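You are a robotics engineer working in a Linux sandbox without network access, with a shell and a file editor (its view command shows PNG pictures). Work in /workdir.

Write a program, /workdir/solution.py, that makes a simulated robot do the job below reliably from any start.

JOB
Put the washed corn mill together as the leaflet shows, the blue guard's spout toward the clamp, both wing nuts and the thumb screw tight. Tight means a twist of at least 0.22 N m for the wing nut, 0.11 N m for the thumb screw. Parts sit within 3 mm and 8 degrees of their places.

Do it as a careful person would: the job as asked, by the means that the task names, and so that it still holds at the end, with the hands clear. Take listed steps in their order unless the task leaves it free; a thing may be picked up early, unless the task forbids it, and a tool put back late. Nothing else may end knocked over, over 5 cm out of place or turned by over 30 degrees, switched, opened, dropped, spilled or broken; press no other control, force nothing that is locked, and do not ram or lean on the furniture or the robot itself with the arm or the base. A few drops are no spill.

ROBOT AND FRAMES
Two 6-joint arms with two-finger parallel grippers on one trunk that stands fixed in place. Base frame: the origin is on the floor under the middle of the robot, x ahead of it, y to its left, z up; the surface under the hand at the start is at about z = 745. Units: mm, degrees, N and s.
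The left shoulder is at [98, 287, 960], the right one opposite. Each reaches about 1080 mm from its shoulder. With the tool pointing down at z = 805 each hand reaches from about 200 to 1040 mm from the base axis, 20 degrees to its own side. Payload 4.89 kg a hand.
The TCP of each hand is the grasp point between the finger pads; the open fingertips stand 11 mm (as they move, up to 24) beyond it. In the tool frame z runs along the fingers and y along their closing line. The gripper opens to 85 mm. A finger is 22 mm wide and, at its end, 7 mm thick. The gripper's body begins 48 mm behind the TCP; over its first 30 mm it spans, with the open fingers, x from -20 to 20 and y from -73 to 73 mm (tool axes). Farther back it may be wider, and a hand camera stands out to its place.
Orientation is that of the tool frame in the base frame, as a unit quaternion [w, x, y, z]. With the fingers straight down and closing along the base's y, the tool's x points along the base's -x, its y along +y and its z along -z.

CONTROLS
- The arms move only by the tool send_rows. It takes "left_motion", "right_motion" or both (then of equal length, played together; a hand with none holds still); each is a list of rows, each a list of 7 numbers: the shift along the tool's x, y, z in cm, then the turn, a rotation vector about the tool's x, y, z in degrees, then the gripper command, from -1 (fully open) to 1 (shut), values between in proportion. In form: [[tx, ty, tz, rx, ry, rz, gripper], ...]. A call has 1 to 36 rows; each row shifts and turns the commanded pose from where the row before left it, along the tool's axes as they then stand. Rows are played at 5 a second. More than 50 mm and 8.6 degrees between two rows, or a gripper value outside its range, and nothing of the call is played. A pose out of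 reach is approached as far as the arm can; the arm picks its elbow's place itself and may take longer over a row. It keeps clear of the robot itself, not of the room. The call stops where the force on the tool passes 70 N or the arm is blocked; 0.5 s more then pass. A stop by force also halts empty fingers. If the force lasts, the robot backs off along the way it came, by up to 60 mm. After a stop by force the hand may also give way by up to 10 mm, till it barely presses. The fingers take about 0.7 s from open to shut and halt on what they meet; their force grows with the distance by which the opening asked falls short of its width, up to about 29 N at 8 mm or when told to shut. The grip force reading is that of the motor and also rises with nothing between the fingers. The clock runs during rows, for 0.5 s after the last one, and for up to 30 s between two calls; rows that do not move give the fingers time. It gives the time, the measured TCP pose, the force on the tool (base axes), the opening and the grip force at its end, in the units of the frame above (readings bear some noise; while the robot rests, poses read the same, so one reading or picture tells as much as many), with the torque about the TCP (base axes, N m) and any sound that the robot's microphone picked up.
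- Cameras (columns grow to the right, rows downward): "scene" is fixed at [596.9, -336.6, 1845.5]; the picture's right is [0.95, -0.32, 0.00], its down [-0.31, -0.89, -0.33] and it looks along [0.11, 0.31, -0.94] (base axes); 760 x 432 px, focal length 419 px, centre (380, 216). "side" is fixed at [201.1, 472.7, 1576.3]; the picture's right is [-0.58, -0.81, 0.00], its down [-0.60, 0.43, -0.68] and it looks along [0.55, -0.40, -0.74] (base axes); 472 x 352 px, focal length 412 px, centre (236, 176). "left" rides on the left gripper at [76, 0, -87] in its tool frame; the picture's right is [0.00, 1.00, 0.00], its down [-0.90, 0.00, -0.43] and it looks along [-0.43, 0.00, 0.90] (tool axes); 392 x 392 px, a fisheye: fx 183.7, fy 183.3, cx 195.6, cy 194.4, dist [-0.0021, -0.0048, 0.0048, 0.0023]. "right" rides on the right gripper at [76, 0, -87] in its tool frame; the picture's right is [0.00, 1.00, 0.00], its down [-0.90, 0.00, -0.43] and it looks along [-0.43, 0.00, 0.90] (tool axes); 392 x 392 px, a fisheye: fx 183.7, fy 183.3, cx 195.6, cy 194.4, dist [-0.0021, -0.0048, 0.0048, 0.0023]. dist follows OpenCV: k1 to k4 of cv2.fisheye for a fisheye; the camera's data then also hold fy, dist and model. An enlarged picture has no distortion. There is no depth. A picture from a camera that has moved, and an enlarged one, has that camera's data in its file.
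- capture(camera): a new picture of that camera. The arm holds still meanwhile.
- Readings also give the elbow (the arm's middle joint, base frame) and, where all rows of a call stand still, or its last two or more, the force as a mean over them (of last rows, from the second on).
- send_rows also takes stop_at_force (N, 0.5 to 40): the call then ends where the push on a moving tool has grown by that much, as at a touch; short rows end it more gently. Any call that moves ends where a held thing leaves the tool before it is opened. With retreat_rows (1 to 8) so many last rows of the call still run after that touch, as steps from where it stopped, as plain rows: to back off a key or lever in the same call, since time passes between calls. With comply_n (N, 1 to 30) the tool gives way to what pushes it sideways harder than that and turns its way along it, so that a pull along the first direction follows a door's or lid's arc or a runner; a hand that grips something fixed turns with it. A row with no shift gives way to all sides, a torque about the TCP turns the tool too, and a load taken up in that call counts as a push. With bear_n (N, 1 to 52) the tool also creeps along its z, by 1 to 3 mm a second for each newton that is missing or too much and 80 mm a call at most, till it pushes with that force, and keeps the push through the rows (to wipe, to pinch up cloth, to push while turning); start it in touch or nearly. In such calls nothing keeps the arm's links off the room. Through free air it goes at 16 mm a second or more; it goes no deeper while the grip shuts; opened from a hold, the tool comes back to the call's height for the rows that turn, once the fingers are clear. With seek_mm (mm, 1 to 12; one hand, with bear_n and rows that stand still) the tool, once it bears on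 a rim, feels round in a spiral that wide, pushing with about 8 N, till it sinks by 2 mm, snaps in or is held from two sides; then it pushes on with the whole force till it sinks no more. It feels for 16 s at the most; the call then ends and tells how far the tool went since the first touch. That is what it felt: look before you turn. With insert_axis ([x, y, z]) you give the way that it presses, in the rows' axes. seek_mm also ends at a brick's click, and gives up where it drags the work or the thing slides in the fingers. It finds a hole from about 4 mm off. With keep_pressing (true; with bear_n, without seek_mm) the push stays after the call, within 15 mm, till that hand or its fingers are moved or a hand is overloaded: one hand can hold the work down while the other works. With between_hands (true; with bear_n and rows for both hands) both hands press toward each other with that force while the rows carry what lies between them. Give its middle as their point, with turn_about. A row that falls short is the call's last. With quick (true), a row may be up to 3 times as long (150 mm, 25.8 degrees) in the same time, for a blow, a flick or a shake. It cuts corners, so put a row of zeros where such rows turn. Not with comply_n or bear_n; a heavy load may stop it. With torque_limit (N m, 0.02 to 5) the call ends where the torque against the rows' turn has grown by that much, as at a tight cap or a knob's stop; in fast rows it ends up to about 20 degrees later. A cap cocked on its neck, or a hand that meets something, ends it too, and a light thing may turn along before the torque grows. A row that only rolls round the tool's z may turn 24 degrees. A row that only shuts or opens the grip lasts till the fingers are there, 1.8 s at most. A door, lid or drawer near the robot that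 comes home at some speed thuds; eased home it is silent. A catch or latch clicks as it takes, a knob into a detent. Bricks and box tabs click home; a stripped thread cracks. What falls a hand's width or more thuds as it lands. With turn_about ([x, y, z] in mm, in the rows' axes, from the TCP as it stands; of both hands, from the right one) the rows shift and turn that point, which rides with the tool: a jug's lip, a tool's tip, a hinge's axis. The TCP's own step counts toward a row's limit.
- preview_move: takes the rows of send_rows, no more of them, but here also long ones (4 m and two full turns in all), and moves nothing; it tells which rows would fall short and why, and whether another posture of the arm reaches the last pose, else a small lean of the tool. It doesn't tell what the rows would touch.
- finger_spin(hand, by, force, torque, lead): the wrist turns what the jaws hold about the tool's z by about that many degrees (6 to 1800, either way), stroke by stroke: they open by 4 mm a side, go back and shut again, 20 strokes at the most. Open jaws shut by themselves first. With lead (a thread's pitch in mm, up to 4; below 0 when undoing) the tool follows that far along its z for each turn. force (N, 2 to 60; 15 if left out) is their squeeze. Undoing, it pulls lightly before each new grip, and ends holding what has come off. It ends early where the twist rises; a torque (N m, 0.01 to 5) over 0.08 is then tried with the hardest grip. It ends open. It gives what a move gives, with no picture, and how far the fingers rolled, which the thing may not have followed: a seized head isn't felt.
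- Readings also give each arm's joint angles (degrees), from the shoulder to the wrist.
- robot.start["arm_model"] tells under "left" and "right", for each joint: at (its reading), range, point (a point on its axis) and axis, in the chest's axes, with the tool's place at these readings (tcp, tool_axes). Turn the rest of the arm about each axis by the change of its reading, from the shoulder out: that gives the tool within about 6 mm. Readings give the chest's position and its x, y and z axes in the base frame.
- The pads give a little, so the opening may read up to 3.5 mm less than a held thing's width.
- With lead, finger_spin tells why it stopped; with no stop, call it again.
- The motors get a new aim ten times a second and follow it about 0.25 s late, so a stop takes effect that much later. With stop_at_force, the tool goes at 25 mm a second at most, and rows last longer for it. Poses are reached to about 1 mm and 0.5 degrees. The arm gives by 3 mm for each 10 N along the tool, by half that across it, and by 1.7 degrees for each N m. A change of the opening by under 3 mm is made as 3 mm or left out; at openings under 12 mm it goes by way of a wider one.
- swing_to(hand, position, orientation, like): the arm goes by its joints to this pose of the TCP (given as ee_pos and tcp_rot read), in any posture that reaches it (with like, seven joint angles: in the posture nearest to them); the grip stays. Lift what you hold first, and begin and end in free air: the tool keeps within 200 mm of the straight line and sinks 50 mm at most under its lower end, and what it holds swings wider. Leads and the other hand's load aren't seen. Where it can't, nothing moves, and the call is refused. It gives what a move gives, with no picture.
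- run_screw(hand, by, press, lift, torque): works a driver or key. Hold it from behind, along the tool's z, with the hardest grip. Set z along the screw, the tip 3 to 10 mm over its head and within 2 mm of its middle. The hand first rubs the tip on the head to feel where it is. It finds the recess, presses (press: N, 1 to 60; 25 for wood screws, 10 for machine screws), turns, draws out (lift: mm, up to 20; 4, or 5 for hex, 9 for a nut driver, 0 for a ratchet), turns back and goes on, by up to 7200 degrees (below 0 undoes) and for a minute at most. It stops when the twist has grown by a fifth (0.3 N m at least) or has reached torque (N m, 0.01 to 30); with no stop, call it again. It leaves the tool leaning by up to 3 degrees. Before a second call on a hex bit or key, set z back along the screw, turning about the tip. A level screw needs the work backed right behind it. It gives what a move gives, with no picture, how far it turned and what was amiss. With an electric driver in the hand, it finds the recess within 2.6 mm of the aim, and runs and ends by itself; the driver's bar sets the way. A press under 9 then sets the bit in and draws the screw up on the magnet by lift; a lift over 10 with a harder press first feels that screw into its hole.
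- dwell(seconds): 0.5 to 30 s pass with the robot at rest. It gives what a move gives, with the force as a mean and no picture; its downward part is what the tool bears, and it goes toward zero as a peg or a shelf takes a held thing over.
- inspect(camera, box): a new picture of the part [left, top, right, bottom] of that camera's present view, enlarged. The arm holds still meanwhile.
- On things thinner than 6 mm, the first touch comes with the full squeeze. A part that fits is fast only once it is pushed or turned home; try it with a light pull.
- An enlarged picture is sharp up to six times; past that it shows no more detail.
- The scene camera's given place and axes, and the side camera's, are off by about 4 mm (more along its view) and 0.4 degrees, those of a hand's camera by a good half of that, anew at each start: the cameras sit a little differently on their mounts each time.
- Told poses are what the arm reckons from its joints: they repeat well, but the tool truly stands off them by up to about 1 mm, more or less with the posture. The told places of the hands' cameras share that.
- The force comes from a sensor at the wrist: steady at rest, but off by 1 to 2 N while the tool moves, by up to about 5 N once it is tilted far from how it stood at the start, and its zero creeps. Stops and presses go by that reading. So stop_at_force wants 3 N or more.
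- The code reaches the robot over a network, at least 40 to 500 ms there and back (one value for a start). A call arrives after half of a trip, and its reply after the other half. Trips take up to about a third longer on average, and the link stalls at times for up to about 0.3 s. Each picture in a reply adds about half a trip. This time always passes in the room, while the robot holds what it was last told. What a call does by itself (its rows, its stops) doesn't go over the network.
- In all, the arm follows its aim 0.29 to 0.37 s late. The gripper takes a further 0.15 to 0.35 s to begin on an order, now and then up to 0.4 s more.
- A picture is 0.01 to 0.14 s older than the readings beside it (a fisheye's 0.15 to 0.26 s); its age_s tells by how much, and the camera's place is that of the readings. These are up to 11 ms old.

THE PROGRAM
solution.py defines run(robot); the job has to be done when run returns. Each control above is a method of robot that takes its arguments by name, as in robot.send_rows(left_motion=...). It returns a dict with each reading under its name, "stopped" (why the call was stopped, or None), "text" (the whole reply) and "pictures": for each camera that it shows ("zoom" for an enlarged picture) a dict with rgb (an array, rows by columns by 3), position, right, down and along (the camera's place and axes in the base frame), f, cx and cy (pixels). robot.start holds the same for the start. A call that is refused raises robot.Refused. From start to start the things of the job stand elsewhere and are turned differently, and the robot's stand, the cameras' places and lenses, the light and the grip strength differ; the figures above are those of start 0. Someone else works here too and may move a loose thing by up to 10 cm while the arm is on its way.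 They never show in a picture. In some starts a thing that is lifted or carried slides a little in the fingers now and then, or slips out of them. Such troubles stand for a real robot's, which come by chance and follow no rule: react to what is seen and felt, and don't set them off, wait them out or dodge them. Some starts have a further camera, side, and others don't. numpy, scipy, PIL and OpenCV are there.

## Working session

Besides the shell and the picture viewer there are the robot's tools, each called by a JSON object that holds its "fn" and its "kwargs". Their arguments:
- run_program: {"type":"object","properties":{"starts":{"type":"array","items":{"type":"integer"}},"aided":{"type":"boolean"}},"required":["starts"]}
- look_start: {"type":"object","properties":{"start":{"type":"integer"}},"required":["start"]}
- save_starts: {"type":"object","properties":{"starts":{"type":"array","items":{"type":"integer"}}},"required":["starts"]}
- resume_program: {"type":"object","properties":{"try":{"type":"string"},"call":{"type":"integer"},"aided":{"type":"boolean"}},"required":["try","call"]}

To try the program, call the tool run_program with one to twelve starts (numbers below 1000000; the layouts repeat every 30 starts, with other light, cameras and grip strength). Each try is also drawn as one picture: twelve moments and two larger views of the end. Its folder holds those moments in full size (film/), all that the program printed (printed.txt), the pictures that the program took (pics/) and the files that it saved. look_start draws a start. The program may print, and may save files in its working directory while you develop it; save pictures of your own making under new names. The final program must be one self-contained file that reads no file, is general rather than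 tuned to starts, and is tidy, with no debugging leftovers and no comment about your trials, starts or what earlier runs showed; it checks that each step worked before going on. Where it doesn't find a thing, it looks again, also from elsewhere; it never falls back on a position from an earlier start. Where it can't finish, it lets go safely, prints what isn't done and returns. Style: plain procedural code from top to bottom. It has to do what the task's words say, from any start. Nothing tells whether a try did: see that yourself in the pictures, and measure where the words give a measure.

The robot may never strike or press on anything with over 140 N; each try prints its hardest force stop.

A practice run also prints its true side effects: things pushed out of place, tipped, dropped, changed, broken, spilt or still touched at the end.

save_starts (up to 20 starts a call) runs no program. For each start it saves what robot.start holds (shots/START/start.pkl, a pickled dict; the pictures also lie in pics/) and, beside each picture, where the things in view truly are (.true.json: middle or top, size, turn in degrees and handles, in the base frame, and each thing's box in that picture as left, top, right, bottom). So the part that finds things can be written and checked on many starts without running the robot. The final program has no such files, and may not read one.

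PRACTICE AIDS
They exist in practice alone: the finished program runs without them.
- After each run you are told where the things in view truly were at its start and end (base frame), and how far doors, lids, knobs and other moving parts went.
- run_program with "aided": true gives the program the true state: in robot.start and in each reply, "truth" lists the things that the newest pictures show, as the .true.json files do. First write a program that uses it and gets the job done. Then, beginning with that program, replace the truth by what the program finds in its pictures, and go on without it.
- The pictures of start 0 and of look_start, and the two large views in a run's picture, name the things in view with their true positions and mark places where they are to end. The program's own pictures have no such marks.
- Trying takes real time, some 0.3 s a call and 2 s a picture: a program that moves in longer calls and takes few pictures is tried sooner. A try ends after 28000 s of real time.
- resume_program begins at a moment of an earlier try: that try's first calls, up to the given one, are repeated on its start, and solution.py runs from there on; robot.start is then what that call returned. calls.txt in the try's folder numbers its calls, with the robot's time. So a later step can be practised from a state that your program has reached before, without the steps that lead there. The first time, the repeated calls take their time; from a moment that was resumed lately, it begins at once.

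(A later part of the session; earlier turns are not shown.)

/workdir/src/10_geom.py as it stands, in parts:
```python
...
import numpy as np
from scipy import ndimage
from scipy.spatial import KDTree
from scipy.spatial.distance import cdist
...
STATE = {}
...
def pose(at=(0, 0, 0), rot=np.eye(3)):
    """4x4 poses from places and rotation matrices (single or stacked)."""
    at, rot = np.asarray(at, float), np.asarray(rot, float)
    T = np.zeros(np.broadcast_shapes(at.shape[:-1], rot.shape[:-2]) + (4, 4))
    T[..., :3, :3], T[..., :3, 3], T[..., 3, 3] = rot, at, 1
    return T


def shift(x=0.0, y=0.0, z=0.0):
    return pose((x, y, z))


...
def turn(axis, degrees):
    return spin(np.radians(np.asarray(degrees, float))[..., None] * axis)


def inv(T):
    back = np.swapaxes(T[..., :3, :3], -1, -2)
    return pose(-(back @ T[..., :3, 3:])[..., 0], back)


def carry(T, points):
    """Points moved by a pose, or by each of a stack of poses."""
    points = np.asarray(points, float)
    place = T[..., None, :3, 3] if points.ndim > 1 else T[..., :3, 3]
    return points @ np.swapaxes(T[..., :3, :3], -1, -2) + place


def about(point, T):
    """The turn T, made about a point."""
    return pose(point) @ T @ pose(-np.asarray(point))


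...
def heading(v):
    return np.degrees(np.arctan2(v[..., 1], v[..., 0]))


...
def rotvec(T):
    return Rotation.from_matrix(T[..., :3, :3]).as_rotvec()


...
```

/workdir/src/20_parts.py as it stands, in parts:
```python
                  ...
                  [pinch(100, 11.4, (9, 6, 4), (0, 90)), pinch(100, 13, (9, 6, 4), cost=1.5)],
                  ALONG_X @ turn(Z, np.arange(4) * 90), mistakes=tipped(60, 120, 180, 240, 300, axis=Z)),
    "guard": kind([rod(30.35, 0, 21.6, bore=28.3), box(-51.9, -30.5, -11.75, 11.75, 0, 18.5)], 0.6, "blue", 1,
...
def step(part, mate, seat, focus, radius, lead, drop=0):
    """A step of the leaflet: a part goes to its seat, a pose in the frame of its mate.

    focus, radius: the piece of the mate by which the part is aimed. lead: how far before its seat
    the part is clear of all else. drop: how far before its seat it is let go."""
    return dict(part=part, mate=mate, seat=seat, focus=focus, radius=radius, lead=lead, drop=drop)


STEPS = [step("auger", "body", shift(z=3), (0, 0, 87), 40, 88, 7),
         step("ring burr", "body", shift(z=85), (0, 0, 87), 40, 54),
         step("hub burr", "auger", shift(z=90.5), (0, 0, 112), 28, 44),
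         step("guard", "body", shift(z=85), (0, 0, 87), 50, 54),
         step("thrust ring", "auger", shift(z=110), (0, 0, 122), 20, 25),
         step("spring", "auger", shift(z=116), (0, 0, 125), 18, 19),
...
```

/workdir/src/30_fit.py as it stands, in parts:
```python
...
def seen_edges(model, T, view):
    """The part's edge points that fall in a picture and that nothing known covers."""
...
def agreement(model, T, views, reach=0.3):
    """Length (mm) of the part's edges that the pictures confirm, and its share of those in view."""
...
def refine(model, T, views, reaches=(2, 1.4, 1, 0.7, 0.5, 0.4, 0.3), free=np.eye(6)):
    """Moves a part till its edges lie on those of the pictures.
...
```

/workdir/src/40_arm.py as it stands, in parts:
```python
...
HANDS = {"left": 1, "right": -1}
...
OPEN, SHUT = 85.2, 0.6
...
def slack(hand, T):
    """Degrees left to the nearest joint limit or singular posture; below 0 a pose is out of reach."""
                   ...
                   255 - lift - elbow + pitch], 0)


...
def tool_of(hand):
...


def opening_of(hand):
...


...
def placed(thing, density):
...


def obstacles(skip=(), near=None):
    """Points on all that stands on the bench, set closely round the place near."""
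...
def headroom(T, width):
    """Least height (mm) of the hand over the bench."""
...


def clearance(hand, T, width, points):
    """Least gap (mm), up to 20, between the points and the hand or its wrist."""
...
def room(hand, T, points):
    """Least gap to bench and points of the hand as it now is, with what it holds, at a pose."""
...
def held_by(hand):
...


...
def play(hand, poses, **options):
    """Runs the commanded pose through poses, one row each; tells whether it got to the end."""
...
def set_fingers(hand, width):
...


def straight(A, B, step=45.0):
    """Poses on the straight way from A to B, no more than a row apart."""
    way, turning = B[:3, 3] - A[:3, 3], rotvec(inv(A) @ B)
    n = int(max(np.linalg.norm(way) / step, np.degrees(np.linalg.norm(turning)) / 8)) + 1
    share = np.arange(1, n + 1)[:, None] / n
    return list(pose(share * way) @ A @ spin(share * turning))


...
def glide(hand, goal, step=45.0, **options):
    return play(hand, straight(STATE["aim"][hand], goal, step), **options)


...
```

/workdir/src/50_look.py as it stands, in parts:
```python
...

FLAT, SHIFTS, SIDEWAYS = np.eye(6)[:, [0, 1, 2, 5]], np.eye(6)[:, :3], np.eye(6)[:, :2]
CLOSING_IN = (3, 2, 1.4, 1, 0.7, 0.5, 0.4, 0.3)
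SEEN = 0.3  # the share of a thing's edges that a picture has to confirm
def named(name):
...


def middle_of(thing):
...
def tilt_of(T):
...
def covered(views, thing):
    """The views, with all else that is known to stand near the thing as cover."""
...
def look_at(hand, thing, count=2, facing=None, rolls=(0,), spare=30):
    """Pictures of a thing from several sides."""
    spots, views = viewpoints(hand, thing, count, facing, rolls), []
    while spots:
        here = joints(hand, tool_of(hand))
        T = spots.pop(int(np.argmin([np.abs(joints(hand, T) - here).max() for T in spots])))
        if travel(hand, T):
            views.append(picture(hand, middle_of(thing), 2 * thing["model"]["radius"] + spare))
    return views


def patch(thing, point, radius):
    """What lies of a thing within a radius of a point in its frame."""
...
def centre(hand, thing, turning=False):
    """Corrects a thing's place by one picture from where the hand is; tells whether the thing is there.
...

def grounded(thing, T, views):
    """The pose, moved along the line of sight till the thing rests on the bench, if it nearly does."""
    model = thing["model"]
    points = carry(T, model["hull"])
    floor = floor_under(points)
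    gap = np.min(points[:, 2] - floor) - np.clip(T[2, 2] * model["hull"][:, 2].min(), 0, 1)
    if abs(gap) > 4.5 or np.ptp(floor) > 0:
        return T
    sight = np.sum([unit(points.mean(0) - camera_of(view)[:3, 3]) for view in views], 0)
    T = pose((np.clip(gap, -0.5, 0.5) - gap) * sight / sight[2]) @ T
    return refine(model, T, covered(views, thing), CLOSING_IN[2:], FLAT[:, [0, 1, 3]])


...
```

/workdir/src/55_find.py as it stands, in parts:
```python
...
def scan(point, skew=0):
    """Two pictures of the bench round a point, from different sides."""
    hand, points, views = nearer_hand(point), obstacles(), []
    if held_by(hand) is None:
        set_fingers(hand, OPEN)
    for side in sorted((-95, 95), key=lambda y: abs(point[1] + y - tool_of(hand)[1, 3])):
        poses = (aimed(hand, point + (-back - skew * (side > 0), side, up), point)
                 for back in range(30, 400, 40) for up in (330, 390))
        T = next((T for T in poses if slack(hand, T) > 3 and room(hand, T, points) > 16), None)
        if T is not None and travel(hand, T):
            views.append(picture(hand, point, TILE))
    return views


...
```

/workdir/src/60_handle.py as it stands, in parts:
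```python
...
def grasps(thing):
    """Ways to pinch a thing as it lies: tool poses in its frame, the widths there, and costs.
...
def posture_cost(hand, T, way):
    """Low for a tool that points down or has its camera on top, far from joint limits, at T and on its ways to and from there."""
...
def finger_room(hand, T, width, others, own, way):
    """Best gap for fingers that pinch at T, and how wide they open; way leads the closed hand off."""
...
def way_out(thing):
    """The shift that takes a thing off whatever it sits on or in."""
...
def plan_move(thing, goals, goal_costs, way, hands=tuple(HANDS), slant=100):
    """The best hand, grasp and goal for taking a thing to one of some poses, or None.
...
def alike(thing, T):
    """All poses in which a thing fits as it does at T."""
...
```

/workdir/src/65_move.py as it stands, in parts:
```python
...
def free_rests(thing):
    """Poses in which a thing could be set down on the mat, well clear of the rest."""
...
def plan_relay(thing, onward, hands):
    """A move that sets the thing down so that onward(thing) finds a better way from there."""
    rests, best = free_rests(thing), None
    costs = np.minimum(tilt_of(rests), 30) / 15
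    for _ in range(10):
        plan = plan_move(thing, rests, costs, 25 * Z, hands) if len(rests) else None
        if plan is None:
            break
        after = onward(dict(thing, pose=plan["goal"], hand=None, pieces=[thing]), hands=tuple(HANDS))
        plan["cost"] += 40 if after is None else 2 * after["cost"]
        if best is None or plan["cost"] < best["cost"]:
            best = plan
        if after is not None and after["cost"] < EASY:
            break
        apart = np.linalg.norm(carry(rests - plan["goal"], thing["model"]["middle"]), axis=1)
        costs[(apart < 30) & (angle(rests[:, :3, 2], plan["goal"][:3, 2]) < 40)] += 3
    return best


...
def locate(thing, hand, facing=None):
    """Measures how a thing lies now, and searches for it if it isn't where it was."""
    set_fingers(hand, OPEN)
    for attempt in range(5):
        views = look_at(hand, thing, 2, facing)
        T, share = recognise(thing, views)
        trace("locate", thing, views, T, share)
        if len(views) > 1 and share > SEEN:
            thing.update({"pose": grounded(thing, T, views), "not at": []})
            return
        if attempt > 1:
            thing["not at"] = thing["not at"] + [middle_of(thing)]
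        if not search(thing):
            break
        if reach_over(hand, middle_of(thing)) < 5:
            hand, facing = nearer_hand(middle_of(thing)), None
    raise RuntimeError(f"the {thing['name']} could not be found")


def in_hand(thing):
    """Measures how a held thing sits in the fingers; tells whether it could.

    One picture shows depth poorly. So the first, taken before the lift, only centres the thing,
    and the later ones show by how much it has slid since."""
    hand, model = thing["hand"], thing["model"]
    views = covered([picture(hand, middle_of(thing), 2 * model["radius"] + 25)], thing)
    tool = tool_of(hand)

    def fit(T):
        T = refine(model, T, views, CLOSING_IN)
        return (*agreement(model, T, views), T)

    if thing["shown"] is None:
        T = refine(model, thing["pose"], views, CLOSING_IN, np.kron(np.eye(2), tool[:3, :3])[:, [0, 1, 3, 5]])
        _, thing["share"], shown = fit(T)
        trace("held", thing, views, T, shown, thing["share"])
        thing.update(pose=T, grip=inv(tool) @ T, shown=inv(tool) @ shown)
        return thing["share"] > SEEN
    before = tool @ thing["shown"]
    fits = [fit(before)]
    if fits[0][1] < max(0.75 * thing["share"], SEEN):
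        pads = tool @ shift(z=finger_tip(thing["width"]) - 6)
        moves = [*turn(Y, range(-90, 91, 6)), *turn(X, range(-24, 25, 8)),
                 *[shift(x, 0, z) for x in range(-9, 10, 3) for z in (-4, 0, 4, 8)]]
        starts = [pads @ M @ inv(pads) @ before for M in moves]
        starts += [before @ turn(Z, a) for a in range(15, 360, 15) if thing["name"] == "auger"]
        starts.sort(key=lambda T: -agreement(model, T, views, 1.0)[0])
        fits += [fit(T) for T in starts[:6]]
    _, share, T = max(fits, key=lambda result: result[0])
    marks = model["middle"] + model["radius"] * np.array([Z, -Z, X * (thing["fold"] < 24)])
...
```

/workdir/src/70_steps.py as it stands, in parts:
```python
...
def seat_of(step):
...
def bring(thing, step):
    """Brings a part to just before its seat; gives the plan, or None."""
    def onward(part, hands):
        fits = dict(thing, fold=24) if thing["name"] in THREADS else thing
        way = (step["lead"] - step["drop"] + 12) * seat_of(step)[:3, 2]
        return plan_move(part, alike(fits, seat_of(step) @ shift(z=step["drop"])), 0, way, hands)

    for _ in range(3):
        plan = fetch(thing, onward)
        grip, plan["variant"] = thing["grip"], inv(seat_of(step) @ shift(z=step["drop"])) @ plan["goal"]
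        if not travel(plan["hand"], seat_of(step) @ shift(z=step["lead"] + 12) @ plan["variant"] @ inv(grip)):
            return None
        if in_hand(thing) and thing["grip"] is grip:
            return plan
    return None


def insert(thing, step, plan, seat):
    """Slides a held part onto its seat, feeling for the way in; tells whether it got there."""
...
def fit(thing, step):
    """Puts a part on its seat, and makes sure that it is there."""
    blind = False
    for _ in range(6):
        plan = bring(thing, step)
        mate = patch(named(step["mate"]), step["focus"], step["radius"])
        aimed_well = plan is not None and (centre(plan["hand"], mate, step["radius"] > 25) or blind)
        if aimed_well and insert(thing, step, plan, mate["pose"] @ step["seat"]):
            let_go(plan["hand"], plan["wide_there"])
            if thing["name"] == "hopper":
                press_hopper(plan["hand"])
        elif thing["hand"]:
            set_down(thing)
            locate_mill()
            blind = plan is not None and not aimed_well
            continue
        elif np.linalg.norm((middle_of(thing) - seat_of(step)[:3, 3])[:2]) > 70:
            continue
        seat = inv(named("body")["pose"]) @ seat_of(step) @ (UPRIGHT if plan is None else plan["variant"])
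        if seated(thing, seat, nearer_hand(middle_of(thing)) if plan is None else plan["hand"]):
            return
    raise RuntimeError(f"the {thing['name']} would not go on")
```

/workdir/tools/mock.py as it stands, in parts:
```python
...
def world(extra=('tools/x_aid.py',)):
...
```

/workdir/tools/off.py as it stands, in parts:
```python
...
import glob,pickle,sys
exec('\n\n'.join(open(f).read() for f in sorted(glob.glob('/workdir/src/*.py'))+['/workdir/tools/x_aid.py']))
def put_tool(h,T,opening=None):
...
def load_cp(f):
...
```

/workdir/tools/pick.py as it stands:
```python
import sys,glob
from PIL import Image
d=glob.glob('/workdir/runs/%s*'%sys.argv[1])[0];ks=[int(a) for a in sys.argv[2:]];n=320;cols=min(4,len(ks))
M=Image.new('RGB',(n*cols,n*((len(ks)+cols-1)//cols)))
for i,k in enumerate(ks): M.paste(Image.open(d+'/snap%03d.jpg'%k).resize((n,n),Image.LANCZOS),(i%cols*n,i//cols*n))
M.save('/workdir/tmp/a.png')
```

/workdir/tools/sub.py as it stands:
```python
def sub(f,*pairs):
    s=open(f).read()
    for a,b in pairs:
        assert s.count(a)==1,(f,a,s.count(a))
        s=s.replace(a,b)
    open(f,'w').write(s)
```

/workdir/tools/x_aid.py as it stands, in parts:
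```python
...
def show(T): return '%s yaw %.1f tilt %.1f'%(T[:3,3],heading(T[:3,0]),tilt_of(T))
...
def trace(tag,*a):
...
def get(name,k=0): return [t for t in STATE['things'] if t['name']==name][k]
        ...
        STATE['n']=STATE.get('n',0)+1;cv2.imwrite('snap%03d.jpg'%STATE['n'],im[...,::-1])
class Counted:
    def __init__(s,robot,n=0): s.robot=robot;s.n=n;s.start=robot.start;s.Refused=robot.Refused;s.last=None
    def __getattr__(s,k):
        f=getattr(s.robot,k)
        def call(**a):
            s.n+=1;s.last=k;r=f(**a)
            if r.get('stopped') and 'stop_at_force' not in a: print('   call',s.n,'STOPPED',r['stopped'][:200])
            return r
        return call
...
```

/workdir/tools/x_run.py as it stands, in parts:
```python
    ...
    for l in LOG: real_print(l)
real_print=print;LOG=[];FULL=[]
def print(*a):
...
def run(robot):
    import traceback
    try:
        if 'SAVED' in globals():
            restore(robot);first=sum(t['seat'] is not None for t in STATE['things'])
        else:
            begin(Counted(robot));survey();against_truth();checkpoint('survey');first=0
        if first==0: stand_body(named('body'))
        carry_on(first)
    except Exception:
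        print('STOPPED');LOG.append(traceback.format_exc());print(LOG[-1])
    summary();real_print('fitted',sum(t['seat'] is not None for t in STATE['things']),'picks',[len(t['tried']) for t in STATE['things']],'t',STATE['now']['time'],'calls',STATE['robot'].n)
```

View /workdir/tmp/a.png

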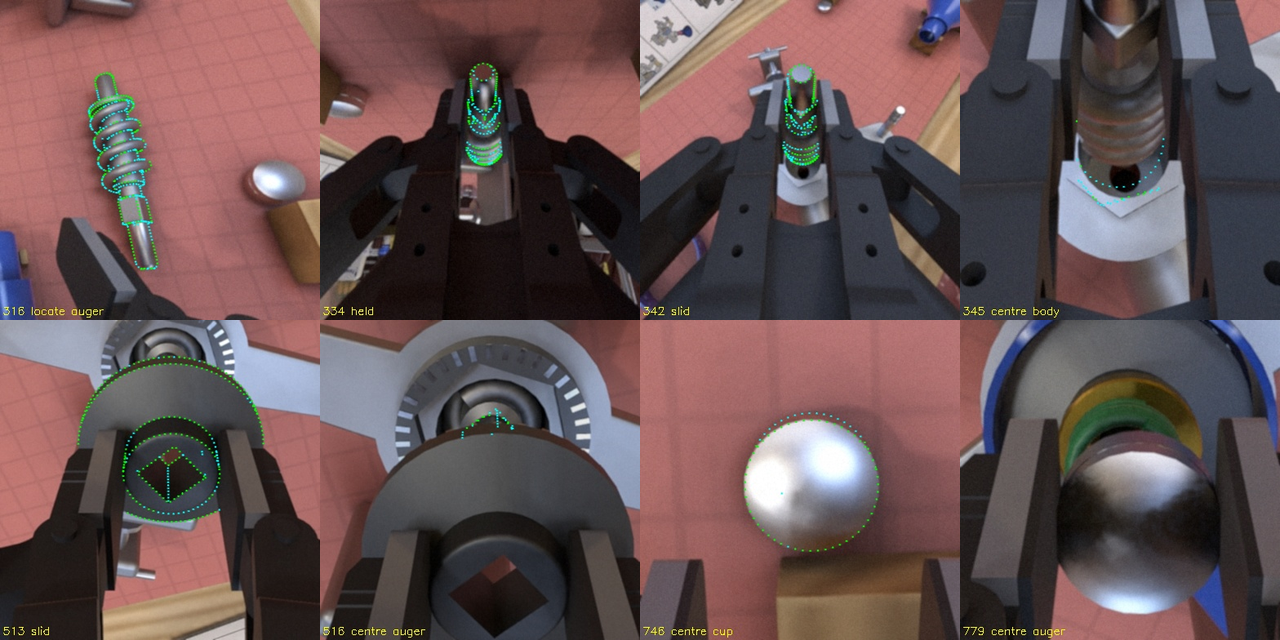

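```bash
cd /workdir; cat > tmp/s.py <<'EOF'
from sub import sub
sub('src/65_move.py',
('''    set_fingers(hand, OPEN)
    for attempt in range(5):
        views = look_at''','''    for attempt in range(5):
        views = look_at'''),
('''    def fit(T):
        T = refine(model, T, views, CLOSING_IN)
        return (*agreement(model, T, views), T)

    if thing["shown"] is None:
        T = refine(model, thing["pose"], views, CLOSING_IN, np.kron(np.eye(2), tool[:3, :3])[:, [0, 1, 3, 5]])
''','''    motions = np.kron(np.eye(2), tool[:3, :3])

    def fit(T, free=motions):
        T = refine(model, T, views, CLOSING_IN, free)
        return (*agreement(model, T, views), T)

    if thing["shown"] is None:
        T = refine(model, thing["pose"], views, CLOSING_IN, motions[:, [0, 1, 3, 5]])
'''),
('''    tool = tool_of(hand)

    motions''','''    tool = tool_of(hand)
    motions'''),
('''    fits = [fit(before)]
    if fits[0][1] < max(0.75 * thing["share"], SEEN):
''','''    fits = [fit(before, motions[:, [0, 1, 2, 4]]), fit(before)]
    if fits[1][0] < 1.1 * fits[0][0]:
        fits.pop()  # sliding along the pads is the likelier way to move
    if fits[-1][1] < max(0.75 * thing["share"], SEEN):
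'''))
sub('src/50_look.py',
('''    """Pictures of a thing from several sides."""
''','''    """Pictures of a thing from several sides."""
    open_if_empty(hand)
'''),
('''def grounded(''','''def sight(hand, thing, turning):
    """Centres a thing from a spot close by, where neither the hand nor its load hides it."""
    start, points, load = STATE["aim"][hand], obstacles(), held_by(hand)
    moves = [(0, 0, 0)] + [(r * np.cos(a), r * np.sin(a), up) for r in (18, 36, 70) for up in (0, 30)
                           for a in np.radians(heading(start[:3, 1]) + np.arange(0, 360, 45))]

    def in_sight(T):
        view = dict(camera=hand, told=T @ STATE["lens"][hand], rgb=np.zeros((400, 400)), f=240, c=200, load=load,
                    fingers=(T, opening_of(hand)), carried=carry(T @ load["grip"], load["model"]["hull"]))
        return len(seen_edges(thing["model"], thing["pose"], covered([view], thing)[0]))

    needed = min(room(hand, start, points) - 2, 8)
    spots = [T for T in pose(moves) @ start
             if all(slack(hand, P) > -1 and room(hand, P, points) > needed for P in straight(start, T, 18))]
    edges = np.array([in_sight(T) for T in spots])
    worth = edges / edges.max(initial=1) - np.array([np.linalg.norm((T - start)[:3, 3]) for T in spots]) / 130
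    for k in np.argsort(-worth)[:2]:
        found = glide(hand, spots[k]) and centre(hand, thing, turning)
        if glide(hand, start) and found:
            return True
    return False


def grounded('''),
('''FLAT, SHIFTS, SIDEWAYS = np.eye(6)[:, [0, 1, 2, 5]], np.eye(6)[:, :3], np.eye(6)[:, :2]''','''FLAT, SLIDING = np.eye(6)[:, [0, 1, 2, 5]], np.eye(6)[:, [0, 1, 5]]'''),
('FLAT[:, [0, 1, 3]]','SLIDING'))
import re
for f in('src/55_find.py','src/70_steps.py'):
    s=open(f).read().replace('FLAT[:, [0, 1, 3]]','SLIDING');open(f,'w').write(s)
sub('src/55_find.py',('''    if held_by(hand) is None:
        set_fingers(hand, OPEN)
''','''    open_if_empty(hand)
'''))
sub('src/40_arm.py',('''def straight(''','''def open_if_empty(hand):
    if held_by(hand) is None:
        set_fingers(hand, OPEN)


def straight('''))
sub('src/10_geom.py',('from scipy import ndimage\n',''))
sub('src/70_steps.py',
('''        if in_hand(thing) and thing["grip"] is grip:
''','''        if in_hand(thing) and np.linalg.norm(rotvec(inv(grip) @ thing["grip"])) < 0.15:
'''),
('centre(plan["hand"], mate, step["radius"] > 25)','sight(plan["hand"], mate, step["radius"] > 25)'))
EOF
./py tmp/s.py; grep -n "ndimage" src/*.py
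cat > tmp/t1.py <<'EOF'
exec(open('tools/off.py').read())
load_cp('runs/034_start9/cp_14.pkl')
t=named('thumb screw');step=STEPS[14]
print(show(STATE['bench']),show(STATE['furniture'][0]['pose']))
t['pose']=pose([1098.4,138.8,752.6])@turn(Z,-31.2)@turn(X,90.4)
print(carry(inv(STATE['bench']),middle_of(t)),middle_of(t),placed(t,'hull')[:,2].min())
H,W,C=grasps(t);P=t['pose']@H
for h in HANDS:
    c=posture_cost(h,P,way_out(t));ok=np.isfinite(c);print(h,len(c),ok.sum(),way_out(t))
    pts=obstacles([t],middle_of(t))
    for i in np.flatnonzero(ok)[np.argsort(c[ok])][:300:12]:
        print('  ',show(P[i]),W[i],'%.1f'%c[i],'head %.1f'%headroom(P[i],W[i]),'clear %.1f'%clearance(h,P[i],W[i],pts),finger_room(h,P[i],W[i],pts,placed(t,'hull'),way_out(t)))
EOF
./py tmp/t1.py; ./py tools/pick.py 034_start9 139 140
```

```text
[918.74 -27.81 753.2 ] yaw 1.0 tilt 0.0 [1121.13  -33.31  747.85] yaw 5.2 tilt 0.0
[170.13 143.94  -0.76] [1086.41  119.    752.44] 744.4398877647649
left 102 0 [ 0.  0. 30.]
right 102 0 [ 0.  0. 30.]
```

View /workdir/tmp/a.png

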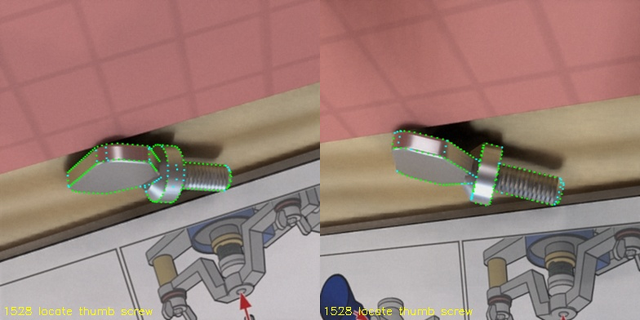

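```bash
cd /workdir; cat > tmp/s.py <<'EOF'
from sub import sub
sub('src/65_move.py',
('''    costs = np.minimum(tilt_of(rests), 30) / 15
''','''    costs = np.minimum(tilt_of(rests), 30) / 15
    if thing["hand"]:  # it may have to fall the last bit, where the fingers reach below it
        rests = np.concatenate([shift(z=fall) @ rests for fall in (0, 3, 8)])
        costs = np.concatenate([costs + fall for fall in (0, 3, 8)])
'''))
EOF
./py tmp/s.py
cat > tmp/t1.py <<'EOF'
exec(open('tools/off.py').read())
load_cp('runs/034_start3/cp_00.pkl')
t=named('auger');step=STEPS[0]
def onward(part,hands):
    way = (step["lead"] - step["drop"] + 12) * seat_of(step)[:3, 2]
    return plan_move(part, alike(part, seat_of(step) @ shift(z=step["drop"])), 0, way, hands)
t0=time.time();p=onward(t,tuple(HANDS));trace('plan',t,p);print(time.time()-t0)
h=p['hand'];put_tool(h,shift(z=100)@p['goal']@p['hold'],11.9)
t.update(hand=h,width=p['width'],grip=inv(p['hold']),pose=tool_of(h)@inv(p['hold']))
for e in (0,-5.6):
    t['grip']=about(carry(inv(p['hold']),t['model']['middle']),turn(X,e))@inv(p['hold']);t['pose']=tool_of(h)@t['grip']
    R=free_rests(t);print(len(R))
    t0=time.time();q=plan_relay(t,lambda t,hands:dict(cost=0),None);trace('plan',t,q);print(time.time()-t0,q and show(q['goal']))
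EOF
./py tmp/t1.py
```

```text
   0.0 plan    auger right pick [ 866.68 -236.48  782.05] yaw 72.7 tilt 132.9 place [779.91  13.85 878.1 ] yaw -165.0 tilt 135.0 wide 33 24 cost 6.2
0.5847814083099365
121
   0.0 plan    auger right pick [779.91  13.85 978.1 ] yaw -165.0 tilt 135.0 place [ 828.59 -182.39  782.31] yaw 120.0 tilt 135.0 wide 85 33 cost 4.8
0.17948484420776367 [771.41 -83.36 767.96] yaw -150.0 tilt 90.0
121
   0.0 plan    auger right pick [779.91  13.85 978.1 ] yaw -165.0 tilt 135.0 place [ 868.92 -308.7   782.16] yaw 90.0 tilt 134.7 wide 85 24 cost 4.9
0.18430352210998535 [ 864.67 -194.5   767.96] yaw 180.0 tilt 90.0
```

```bash
cd /workdir; cat > tmp/s.py <<'EOF'
from sub import sub
sub('src/20_parts.py',('ALONG_X @ turn(Z, np.arange(4) * 90)','ALONG_X @ turn(Z, np.arange(24) * 15)'))
sub('src/75_threads.py',('''> 3.5:
            return False''','''> 3.5:
            trace("missed", opening_of(hand))
            return False'''))
sub('tools/x_run.py',("'calls',STATE['robot'].n)","'calls',STATE['robot'].n,'cpu %.0f wall %.0f in calls'%(time.process_time(),time.time()-T0),{k:round(v) for k,v in SPENT.items()})"),("real_print=print;","T0=time.time();real_print=print;"))
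sub('tools/x_aid.py',("s.n+=1;s.last=k;r=f(**a)","s.n+=1;s.last=k;t0=time.time();r=f(**a);SPENT[k]=SPENT.get(k,0)+time.time()-t0"),("class Counted:","SPENT={}\nclass Counted:"))
EOF
./py tmp/s.py
cat > tmp/t1.py <<'EOF'
from mock import *
g=world();globals().update(g)
exec(open('tools/off.py').read())
class M:
    def send_rows(s,**k): return STATE['now']
for cp,k in (('00',0),('02',2),('06',6),('09',9),('10',10),('14',14),('15',15)):
    load_cp('runs/034_start3/cp_%s.pkl'%cp);step=STEPS[k]
    t=next(t for t in STATE["things"] if t["name"] == step["part"] and t["seat"] is None)
    def onward(part,hands):
        way = (step["lead"] - step["drop"] + 12) * seat_of(step)[:3, 2]
        return plan_move(part, alike(dict(part,fold=24) if k==14 else part, seat_of(step) @ shift(z=step["drop"])), 0, way, hands)
    p=onward(t,tuple(HANDS));trace('plan',t,p)
    h=p['hand'];put_tool(h,pose((step['lead']-step['drop']+12)*seat_of(step)[:3,2])@p['goal']@p['hold'],p['width'])
    t.update(hand=h,width=p['width'],grip=inv(p['hold']),pose=tool_of(h)@inv(p['hold']))
    start=tool_of(h)
    def glide(h,T): print('   glide',(inv(start)@T)[:3,3]);return True
    centre=lambda *a:True
    t0=time.time();sight(h,patch(named(step["mate"]), step["focus"], step["radius"]),False);print('   %.1f s'%(time.time()-t0))
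EOF
./py tmp/t1.py
```

```text
   0.0 plan    auger right pick [ 866.68 -236.48  782.05] yaw 72.7 tilt 132.9 place [779.91  13.85 878.1 ] yaw -165.0 tilt 135.0 wide 33 24 cost 6.2
   glide [0. 0. 0.]
   glide [0. 0. 0.]
   0.6 s
   0.0 plan    hub burr left pick [835.37 258.64 788.72] yaw 135.3 tilt 180.0 place [794.02  17.86 881.46] yaw 162.0 tilt 180.0 wide 48 48 cost 1.3
   glide [  0. -36.   0.]
   glide [0. 0. 0.]
   0.4 s
   0.0 plan    cup right pick [ 947.13 -207.59  779.68] yaw -61.1 tilt 165.0 place [788.91  23.93 912.28] yaw -47.9 tilt 165.0 wide 47 47 cost 4.2
   glide [34.77  0.    9.32]
   glide [0. 0. 0.]
   0.4 s
   0.0 plan    yoke left pick [995.58 284.39 813.79] yaw -172.2 tilt 169.4 place [792.17  13.89 929.39] yaw -120.1 tilt 165.0 wide 45 45 cost 3.2
   glide [0. 0. 0.]
   glide [0. 0. 0.]
   0.8 s
   0.0 plan    washer left pick [755.28 228.66 785.68] yaw 169.1 tilt 180.0 place [755.01 -49.58 904.57] yaw 149.9 tilt 180.0 wide 44 29 cost 1.2
   glide [-12.73 -12.73   0.  ]
   glide [0. 0. 0.]
   0.3 s
   0.0 plan    thumb screw right pick [ 816.02 -386.48  779.56] yaw 178.3 tilt 168.4 place [772.95  17.62 938.09] yaw -52.5 tilt 90.0 wide 44 53 cost 8.9
   glide [0. 0. 0.]
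   glide [0. 0. 0.]
   0.5 s
   0.0 plan    hopper right pick [ 778.93 -267.45  807.13] yaw -90.0 tilt 179.1 place [735.98  54.34 818.68] yaw 149.3 tilt 168.0 wide 58 58 cost 3.4
   glide [ 25.46  18.65 -34.64]
   glide [0. 0. 0.]
   0.4 s
```

```bash
cd /workdir; cat > tmp/s.py <<'EOF'
from sub import sub
sub('src/50_look.py',('''        found = glide(hand, spots[k]) and centre(hand, thing, turning)
        if glide(hand, start) and found:
            return True
''','''        there = np.allclose(spots[k], start) or play(hand, straight(start, spots[k]) + [spots[k]])
        found = there and centre(hand, thing, turning)
        if not (glide(hand, start) and load["hand"]):
            break
        if found:
            return True
'''))
sub('src/40_arm.py',('''    return play(hand, straight(STATE["aim"][hand], goal, step), **options)''','''    return np.allclose(STATE["aim"][hand], goal) or play(hand, straight(STATE["aim"][hand], goal, step), **options)'''))
sub('src/70_steps.py',('''        aimed_well = plan is not None and (sight(plan["hand"], mate, step["radius"] > 25) or blind)
        if aimed_well and insert(''','''        aimed_well = plan is not None and (sight(plan["hand"], mate, step["radius"] > 25) or blind)
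        if aimed_well and thing["hand"] and insert('''))
EOF
./py tmp/s.py; ./py tmp/t1.py 2>&1 | tail -3;  ./py tools/build.py tools/x_aid.py tools/x_run.py; ./py tools/lint.py | grep -v "unused local"
```

```text
  File "<string>", line 940, in sight
  File "<string>", line 683, in play
KeyError: 'robot'
undefined SAVED in restore
unused globals ['begin_aided', 'get', 'run', 'txt']
long lines [853, 1000, 1244, 1266, 1852, 1855, 1857, 1859, 1863, 1869, 1872, 1874, 1880, 1882, 1888, 1896, 1909, 1927, 1938, 1967]
```

{"fn": "run_program", "kwargs": {"starts": [0,1,2,4]}}

```text
start 0: the program ran to its end; ended at 1417 s after 816 calls; force stops 0; side effects: none; picture: runs/035_start0/film.png
truly, at the start (base frame, mm): mill body middle [804.0, -9.0, 826.0], turned -15.0 degrees; auger middle [1050.0, -290.0, 759.0], turned 179.0 degrees; ring burr middle [795.0, 394.0, 757.0], turned 165.0 degrees; hub burr middle [862.0, 310.0, 763.0], turned 92.0 degrees; meal guard middle [854.0, 175.0, 765.0], turned -171.0 degrees; thrust ring middle [841.0, -461.0, 757.0], turned -143.0 degrees; mill spring middle [879.0, -374.0, 761.0], turned 174.0 degrees; thrust cup middle [775.0, -170.0, 760.0], turned -173.0 degrees; mill yoke middle [930.0, 270.0, 779.0], turned 0.0 degrees; spacer sleeve middle [638.0, 327.0, 753.0], turned 91.0 degrees; fibre washer middle [705.0, 230.0, 766.0], turned -90.0 degrees; spacer sleeve middle [703.0, 331.0, 769.0], turned -115.0 degrees; fibre washer middle [705.0, 170.0, 766.0], turned -90.0 degrees; mill hopper middle [730.0, -279.0, 796.0], turned 90.0 degrees; wing nut middle [876.0, 375.0, 764.0], turned -144.0 degrees; wing nut middle [1010.0, 231.0, 755.0], turned 42.0 degrees
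truly, at the end (base frame, mm): mill body middle [744.0, 4.0, 826.0], turned -29.0 degrees; auger middle [787.0, -19.0, 824.0], turned 96.0 degrees; ring burr middle [786.0, -19.0, 843.0], turned 90.0 degrees; hub burr middle [787.0, -19.0, 857.0], turned 96.0 degrees; meal guard middle [778.0, -14.0, 850.0], turned -29.0 degrees; thrust ring middle [787.0, -19.0, 870.0], turned -72.0 degrees; mill spring middle [785.0, -19.0, 880.0], turned -168.0 degrees; thrust cup middle [787.0, -19.0, 893.0], turned -136.0 degrees; mill yoke middle [786.0, -19.0, 894.0], turned -29.0 degrees; spacer sleeve middle [748.0, -87.0, 854.0], turned 22.0 degrees; fibre washer middle [749.0, -87.0, 881.0], turned -108.0 degrees; spacer sleeve middle [825.0, 49.0, 854.0], turned 142.0 degrees; fibre washer middle [824.0, 48.0, 881.0], turned -97.0 degrees; mill hopper middle [857.0, -58.0, 807.0], turned 77.0 degrees; wing nut middle [748.0, -87.0, 893.0], turned 127.0 degrees; wing nut middle [824.0, 49.0, 893.0], turned 24.0 degrees
fitted 16 picks [1, 1, 1, 1, 1, 1, 1, 2, 1, 1, 1, 1, 1, 1, 1, 1, 1] t 1417.2 calls 816 cpu 268 wall 1576 in calls {'send_rows': 1050, 'inspect': 118, 'capture': 1}

start 1: the program ran to its end; ended at 1489 s after 884 calls; force stops 0; side effects: none; picture: runs/035_start1/film.png
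truly, at the start (base frame, mm): mill body middle [788.0, -25.0, 826.0], turned -88.0 degrees; auger middle [928.0, -148.0, 769.0], turned -90.0 degrees; ring burr middle [799.0, 449.0, 756.0], turned 34.0 degrees; hub burr middle [785.0, 310.0, 763.0], turned -90.0 degrees; meal guard middle [815.0, 223.0, 765.0], turned -6.0 degrees; thrust ring middle [763.0, -397.0, 757.0], turned 23.0 degrees; mill spring middle [783.0, -315.0, 761.0], turned -83.0 degrees; thrust cup middle [836.0, -166.0, 760.0], turned -36.0 degrees; mill yoke middle [958.0, 384.0, 779.0], turned -156.0 degrees; spacer sleeve middle [855.0, 329.0, 769.0], turned 155.0 degrees; fibre washer middle [705.0, 280.0, 766.0], turned -90.0 degrees; spacer sleeve middle [801.0, 376.0, 769.0], turned -38.0 degrees; fibre washer middle [705.0, 220.0, 766.0], turned -90.0 degrees; mill hopper middle [730.0, -229.0, 796.0], turned 90.0 degrees; wing nut middle [863.0, 385.0, 764.0], turned -90.0 degrees; wing nut middle [885.0, 174.0, 764.0], turned 75.0 degrees
truly, at the end (base frame, mm): mill body middle [741.0, 13.0, 826.0], turned -30.0 degrees; auger middle [783.0, -12.0, 824.0], turned -117.0 degrees; ring burr middle [783.0, -11.0, 843.0], turned -30.0 degrees; hub burr middle [784.0, -11.0, 857.0], turned -118.0 degrees; meal guard middle [775.0, -6.0, 850.0], turned -30.0 degrees; thrust ring middle [784.0, -11.0, 870.0], turned 54.0 degrees; thrust cup middle [784.0, -11.0, 893.0], turned -18.0 degrees; mill yoke middle [783.0, -11.0, 894.0], turned 150.0 degrees; spacer sleeve middle [744.0, -78.0, 854.0], turned 123.0 degrees; fibre washer middle [822.0, 55.0, 881.0], turned -100.0 degrees; spacer sleeve middle [823.0, 56.0, 854.0], turned -67.0 degrees; fibre washer middle [744.0, -79.0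, 881.0], turned -118.0 degrees; mill hopper middle [854.0, -53.0, 807.0], turned 77.0 degrees; wing nut middle [822.0, 56.0, 893.0], turned 143.0 degrees; wing nut middle [743.0, -79.0, 893.0], turned -52.0 degrees; thumb screw middle [783.0, -11.0, 925.0], turned 95.0 degrees
fitted 16 picks [2, 1, 1, 1, 1, 1, 1, 2, 1, 1, 1, 2, 1, 1, 2, 1, 1] t 1489.3 calls 884 cpu 228 wall 1598 in calls {'send_rows': 1115, 'inspect': 131, 'capture': 1}

start 2: the program ran to its end; ended at 948 s after 495 calls; force stops 0; side effects: none; picture: runs/035_start2/film.png
truly, at the start (base frame, mm): mill body middle [864.0, -167.0, 826.0], turned 177.0 degrees; auger middle [718.0, -208.0, 768.0], turned -17.0 degrees; ring burr middle [861.0, 235.0, 758.0], turned 134.0 degrees; hub burr middle [670.0, 320.0, 763.0], turned 173.0 degrees; meal guard middle [851.0, 74.0, 765.0], turned 12.0 degrees; thrust ring middle [868.0, -509.0, 757.0], turned 39.0 degrees; mill spring middle [784.0, -501.0, 761.0], turned 20.0 degrees; thrust cup middle [1005.0, -394.0, 751.0], turned 129.0 degrees; mill yoke middle [959.0, 258.0, 779.0], turned -18.0 degrees; spacer sleeve middle [668.0, 249.0, 769.0], turned -159.0 degrees; fibre washer middle [705.0, 180.0, 766.0], turned -90.0 degrees; spacer sleeve middle [796.0, 349.0, 760.0], turned -11.0 degrees; fibre washer middle [705.0, 120.0, 766.0], turned -90.0 degrees; mill hopper middle [730.0, -329.0, 796.0], turned 90.0 degrees; wing nut middle [743.0, 234.0, 764.0], turned 16.0 degrees; wing nut middle [816.0, 164.0, 764.0], turned 178.0 degrees
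truly, at the end (base frame, mm): mill body middle [829.0, -44.0, 826.0], turned -166.0 degrees; auger middle [783.0, -56.0, 824.0], turned -111.0 degrees; ring burr middle [783.0, -57.0, 843.0], turned 134.0 degrees; hub burr middle [784.0, -56.0, 857.0], turned 155.0 degrees; meal guard middle [774.0, -60.0, 850.0], turned 25.0 degrees; thrust ring middle [784.0, -56.0, 870.0], turned 120.0 degrees; mill spring middle [783.0, -56.0, 880.0], turned 82.0 degrees; thrust cup middle [1005.0, -394.0, 751.0], turned 129.0 degrees; mill yoke middle [959.0, 258.0, 779.0], turned -18.0 degrees; spacer sleeve middle [668.0, 249.0, 769.0], turned -159.0 degrees; fibre washer middle [705.0, 180.0, 766.0], turned -90.0 degrees; spacer sleeve middle [796.0, 349.0, 760.0], turned -11.0 degrees; fibre washer middle [705.0, 120.0, 766.0], turned -90.0 degrees; mill hopper middle [730.0, -329.0, 796.0], turned 90.0 degrees; wing nut middle [743.0, 234.0, 764.0], turned 16.0 degrees; wing nut middle [816.0, 164.0, 764.0], turned 178.0 degrees
STOPPED RuntimeError('no hold was found on the cup')
fitted 6 picks [1, 0, 0, 3, 3, 1, 1, 0, 0, 0, 0, 1, 0, 0, 1, 0, 0] t 947.7 calls 495 cpu 258 wall 990 in calls {'send_rows': 486, 'inspect': 105, 'capture': 1}

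start 4: the program ran to its end; ended at 684 s after 321 calls; force stops 0; side effects: none; picture: runs/035_start4/film.png
truly, at the start (base frame, mm): mill body middle [880.0, -82.0, 826.0], turned 12.0 degrees; auger middle [871.0, -240.0, 769.0], turned 88.0 degrees; ring burr middle [789.0, 320.0, 758.0], turned 93.0 degrees; hub burr middle [835.0, 210.0, 763.0], turned -90.0 degrees; meal guard middle [876.0, 90.0, 765.0], turned 2.0 degrees; thrust ring middle [882.0, -471.0, 757.0], turned -157.0 degrees; mill spring middle [868.0, -397.0, 761.0], turned 52.0 degrees; thrust cup middle [1055.0, -355.0, 751.0], turned 3.0 degrees; mill yoke middle [980.0, 220.0, 779.0], turned 0.0 degrees; spacer sleeve middle [692.0, 339.0, 753.0], turned 87.0 degrees; fibre washer middle [755.0, 180.0, 766.0], turned -90.0 degrees; spacer sleeve middle [923.0, 349.0, 760.0], turned -13.0 degrees; fibre washer middle [755.0, 120.0, 766.0], turned -90.0 degrees; mill hopper middle [780.0, -329.0, 796.0], turned 90.0 degrees; wing nut middle [944.0, 280.0, 764.0], turned 82.0 degrees; wing nut middle [923.0, 174.0, 764.0], turned 176.0 degrees
truly, at the end (base frame, mm): mill body middle [810.0, -46.0, 826.0], turned 136.0 degrees; auger middle [776.0, -14.0, 824.0], turned 88.0 degrees; ring burr middle [775.0, -13.0, 843.0], turned 76.0 degrees; hub burr middle [776.0, -14.0, 857.0], turned -91.0 degrees; meal guard middle [783.0, -21.0, 850.0], turned 136.0 degrees; thrust ring middle [882.0, -471.0, 757.0], turned -157.0 degrees; mill spring middle [868.0, -397.0, 761.0], turned 52.0 degrees; thrust cup middle [1055.0, -355.0, 751.0], turned 3.0 degrees; mill yoke middle [980.0, 220.0, 779.0], turned 0.0 degrees; spacer sleeve middle [689.0, 338.0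, 753.0], turned 89.0 degrees; fibre washer middle [755.0, 180.0, 766.0], turned -90.0 degrees; spacer sleeve middle [923.0, 349.0, 760.0], turned -13.0 degrees; fibre washer middle [755.0, 120.0, 766.0], turned -90.0 degrees; mill hopper middle [780.0, -329.0, 796.0], turned 90.0 degrees; wing nut middle [944.0, 280.0, 764.0], turned 83.0 degrees; wing nut middle [923.0, 174.0, 764.0], turned 176.0 degrees
STOPPED RuntimeError('no hold was found on the thrust ring')
fitted 4 picks [1, 0, 0, 2, 1, 1, 1, 0, 0, 0, 0, 2, 0, 0, 0, 0, 0] t 684.4 calls 321 cpu 326 wall 852 in calls {'send_rows': 308, 'inspect': 78, 'capture': 1}
```

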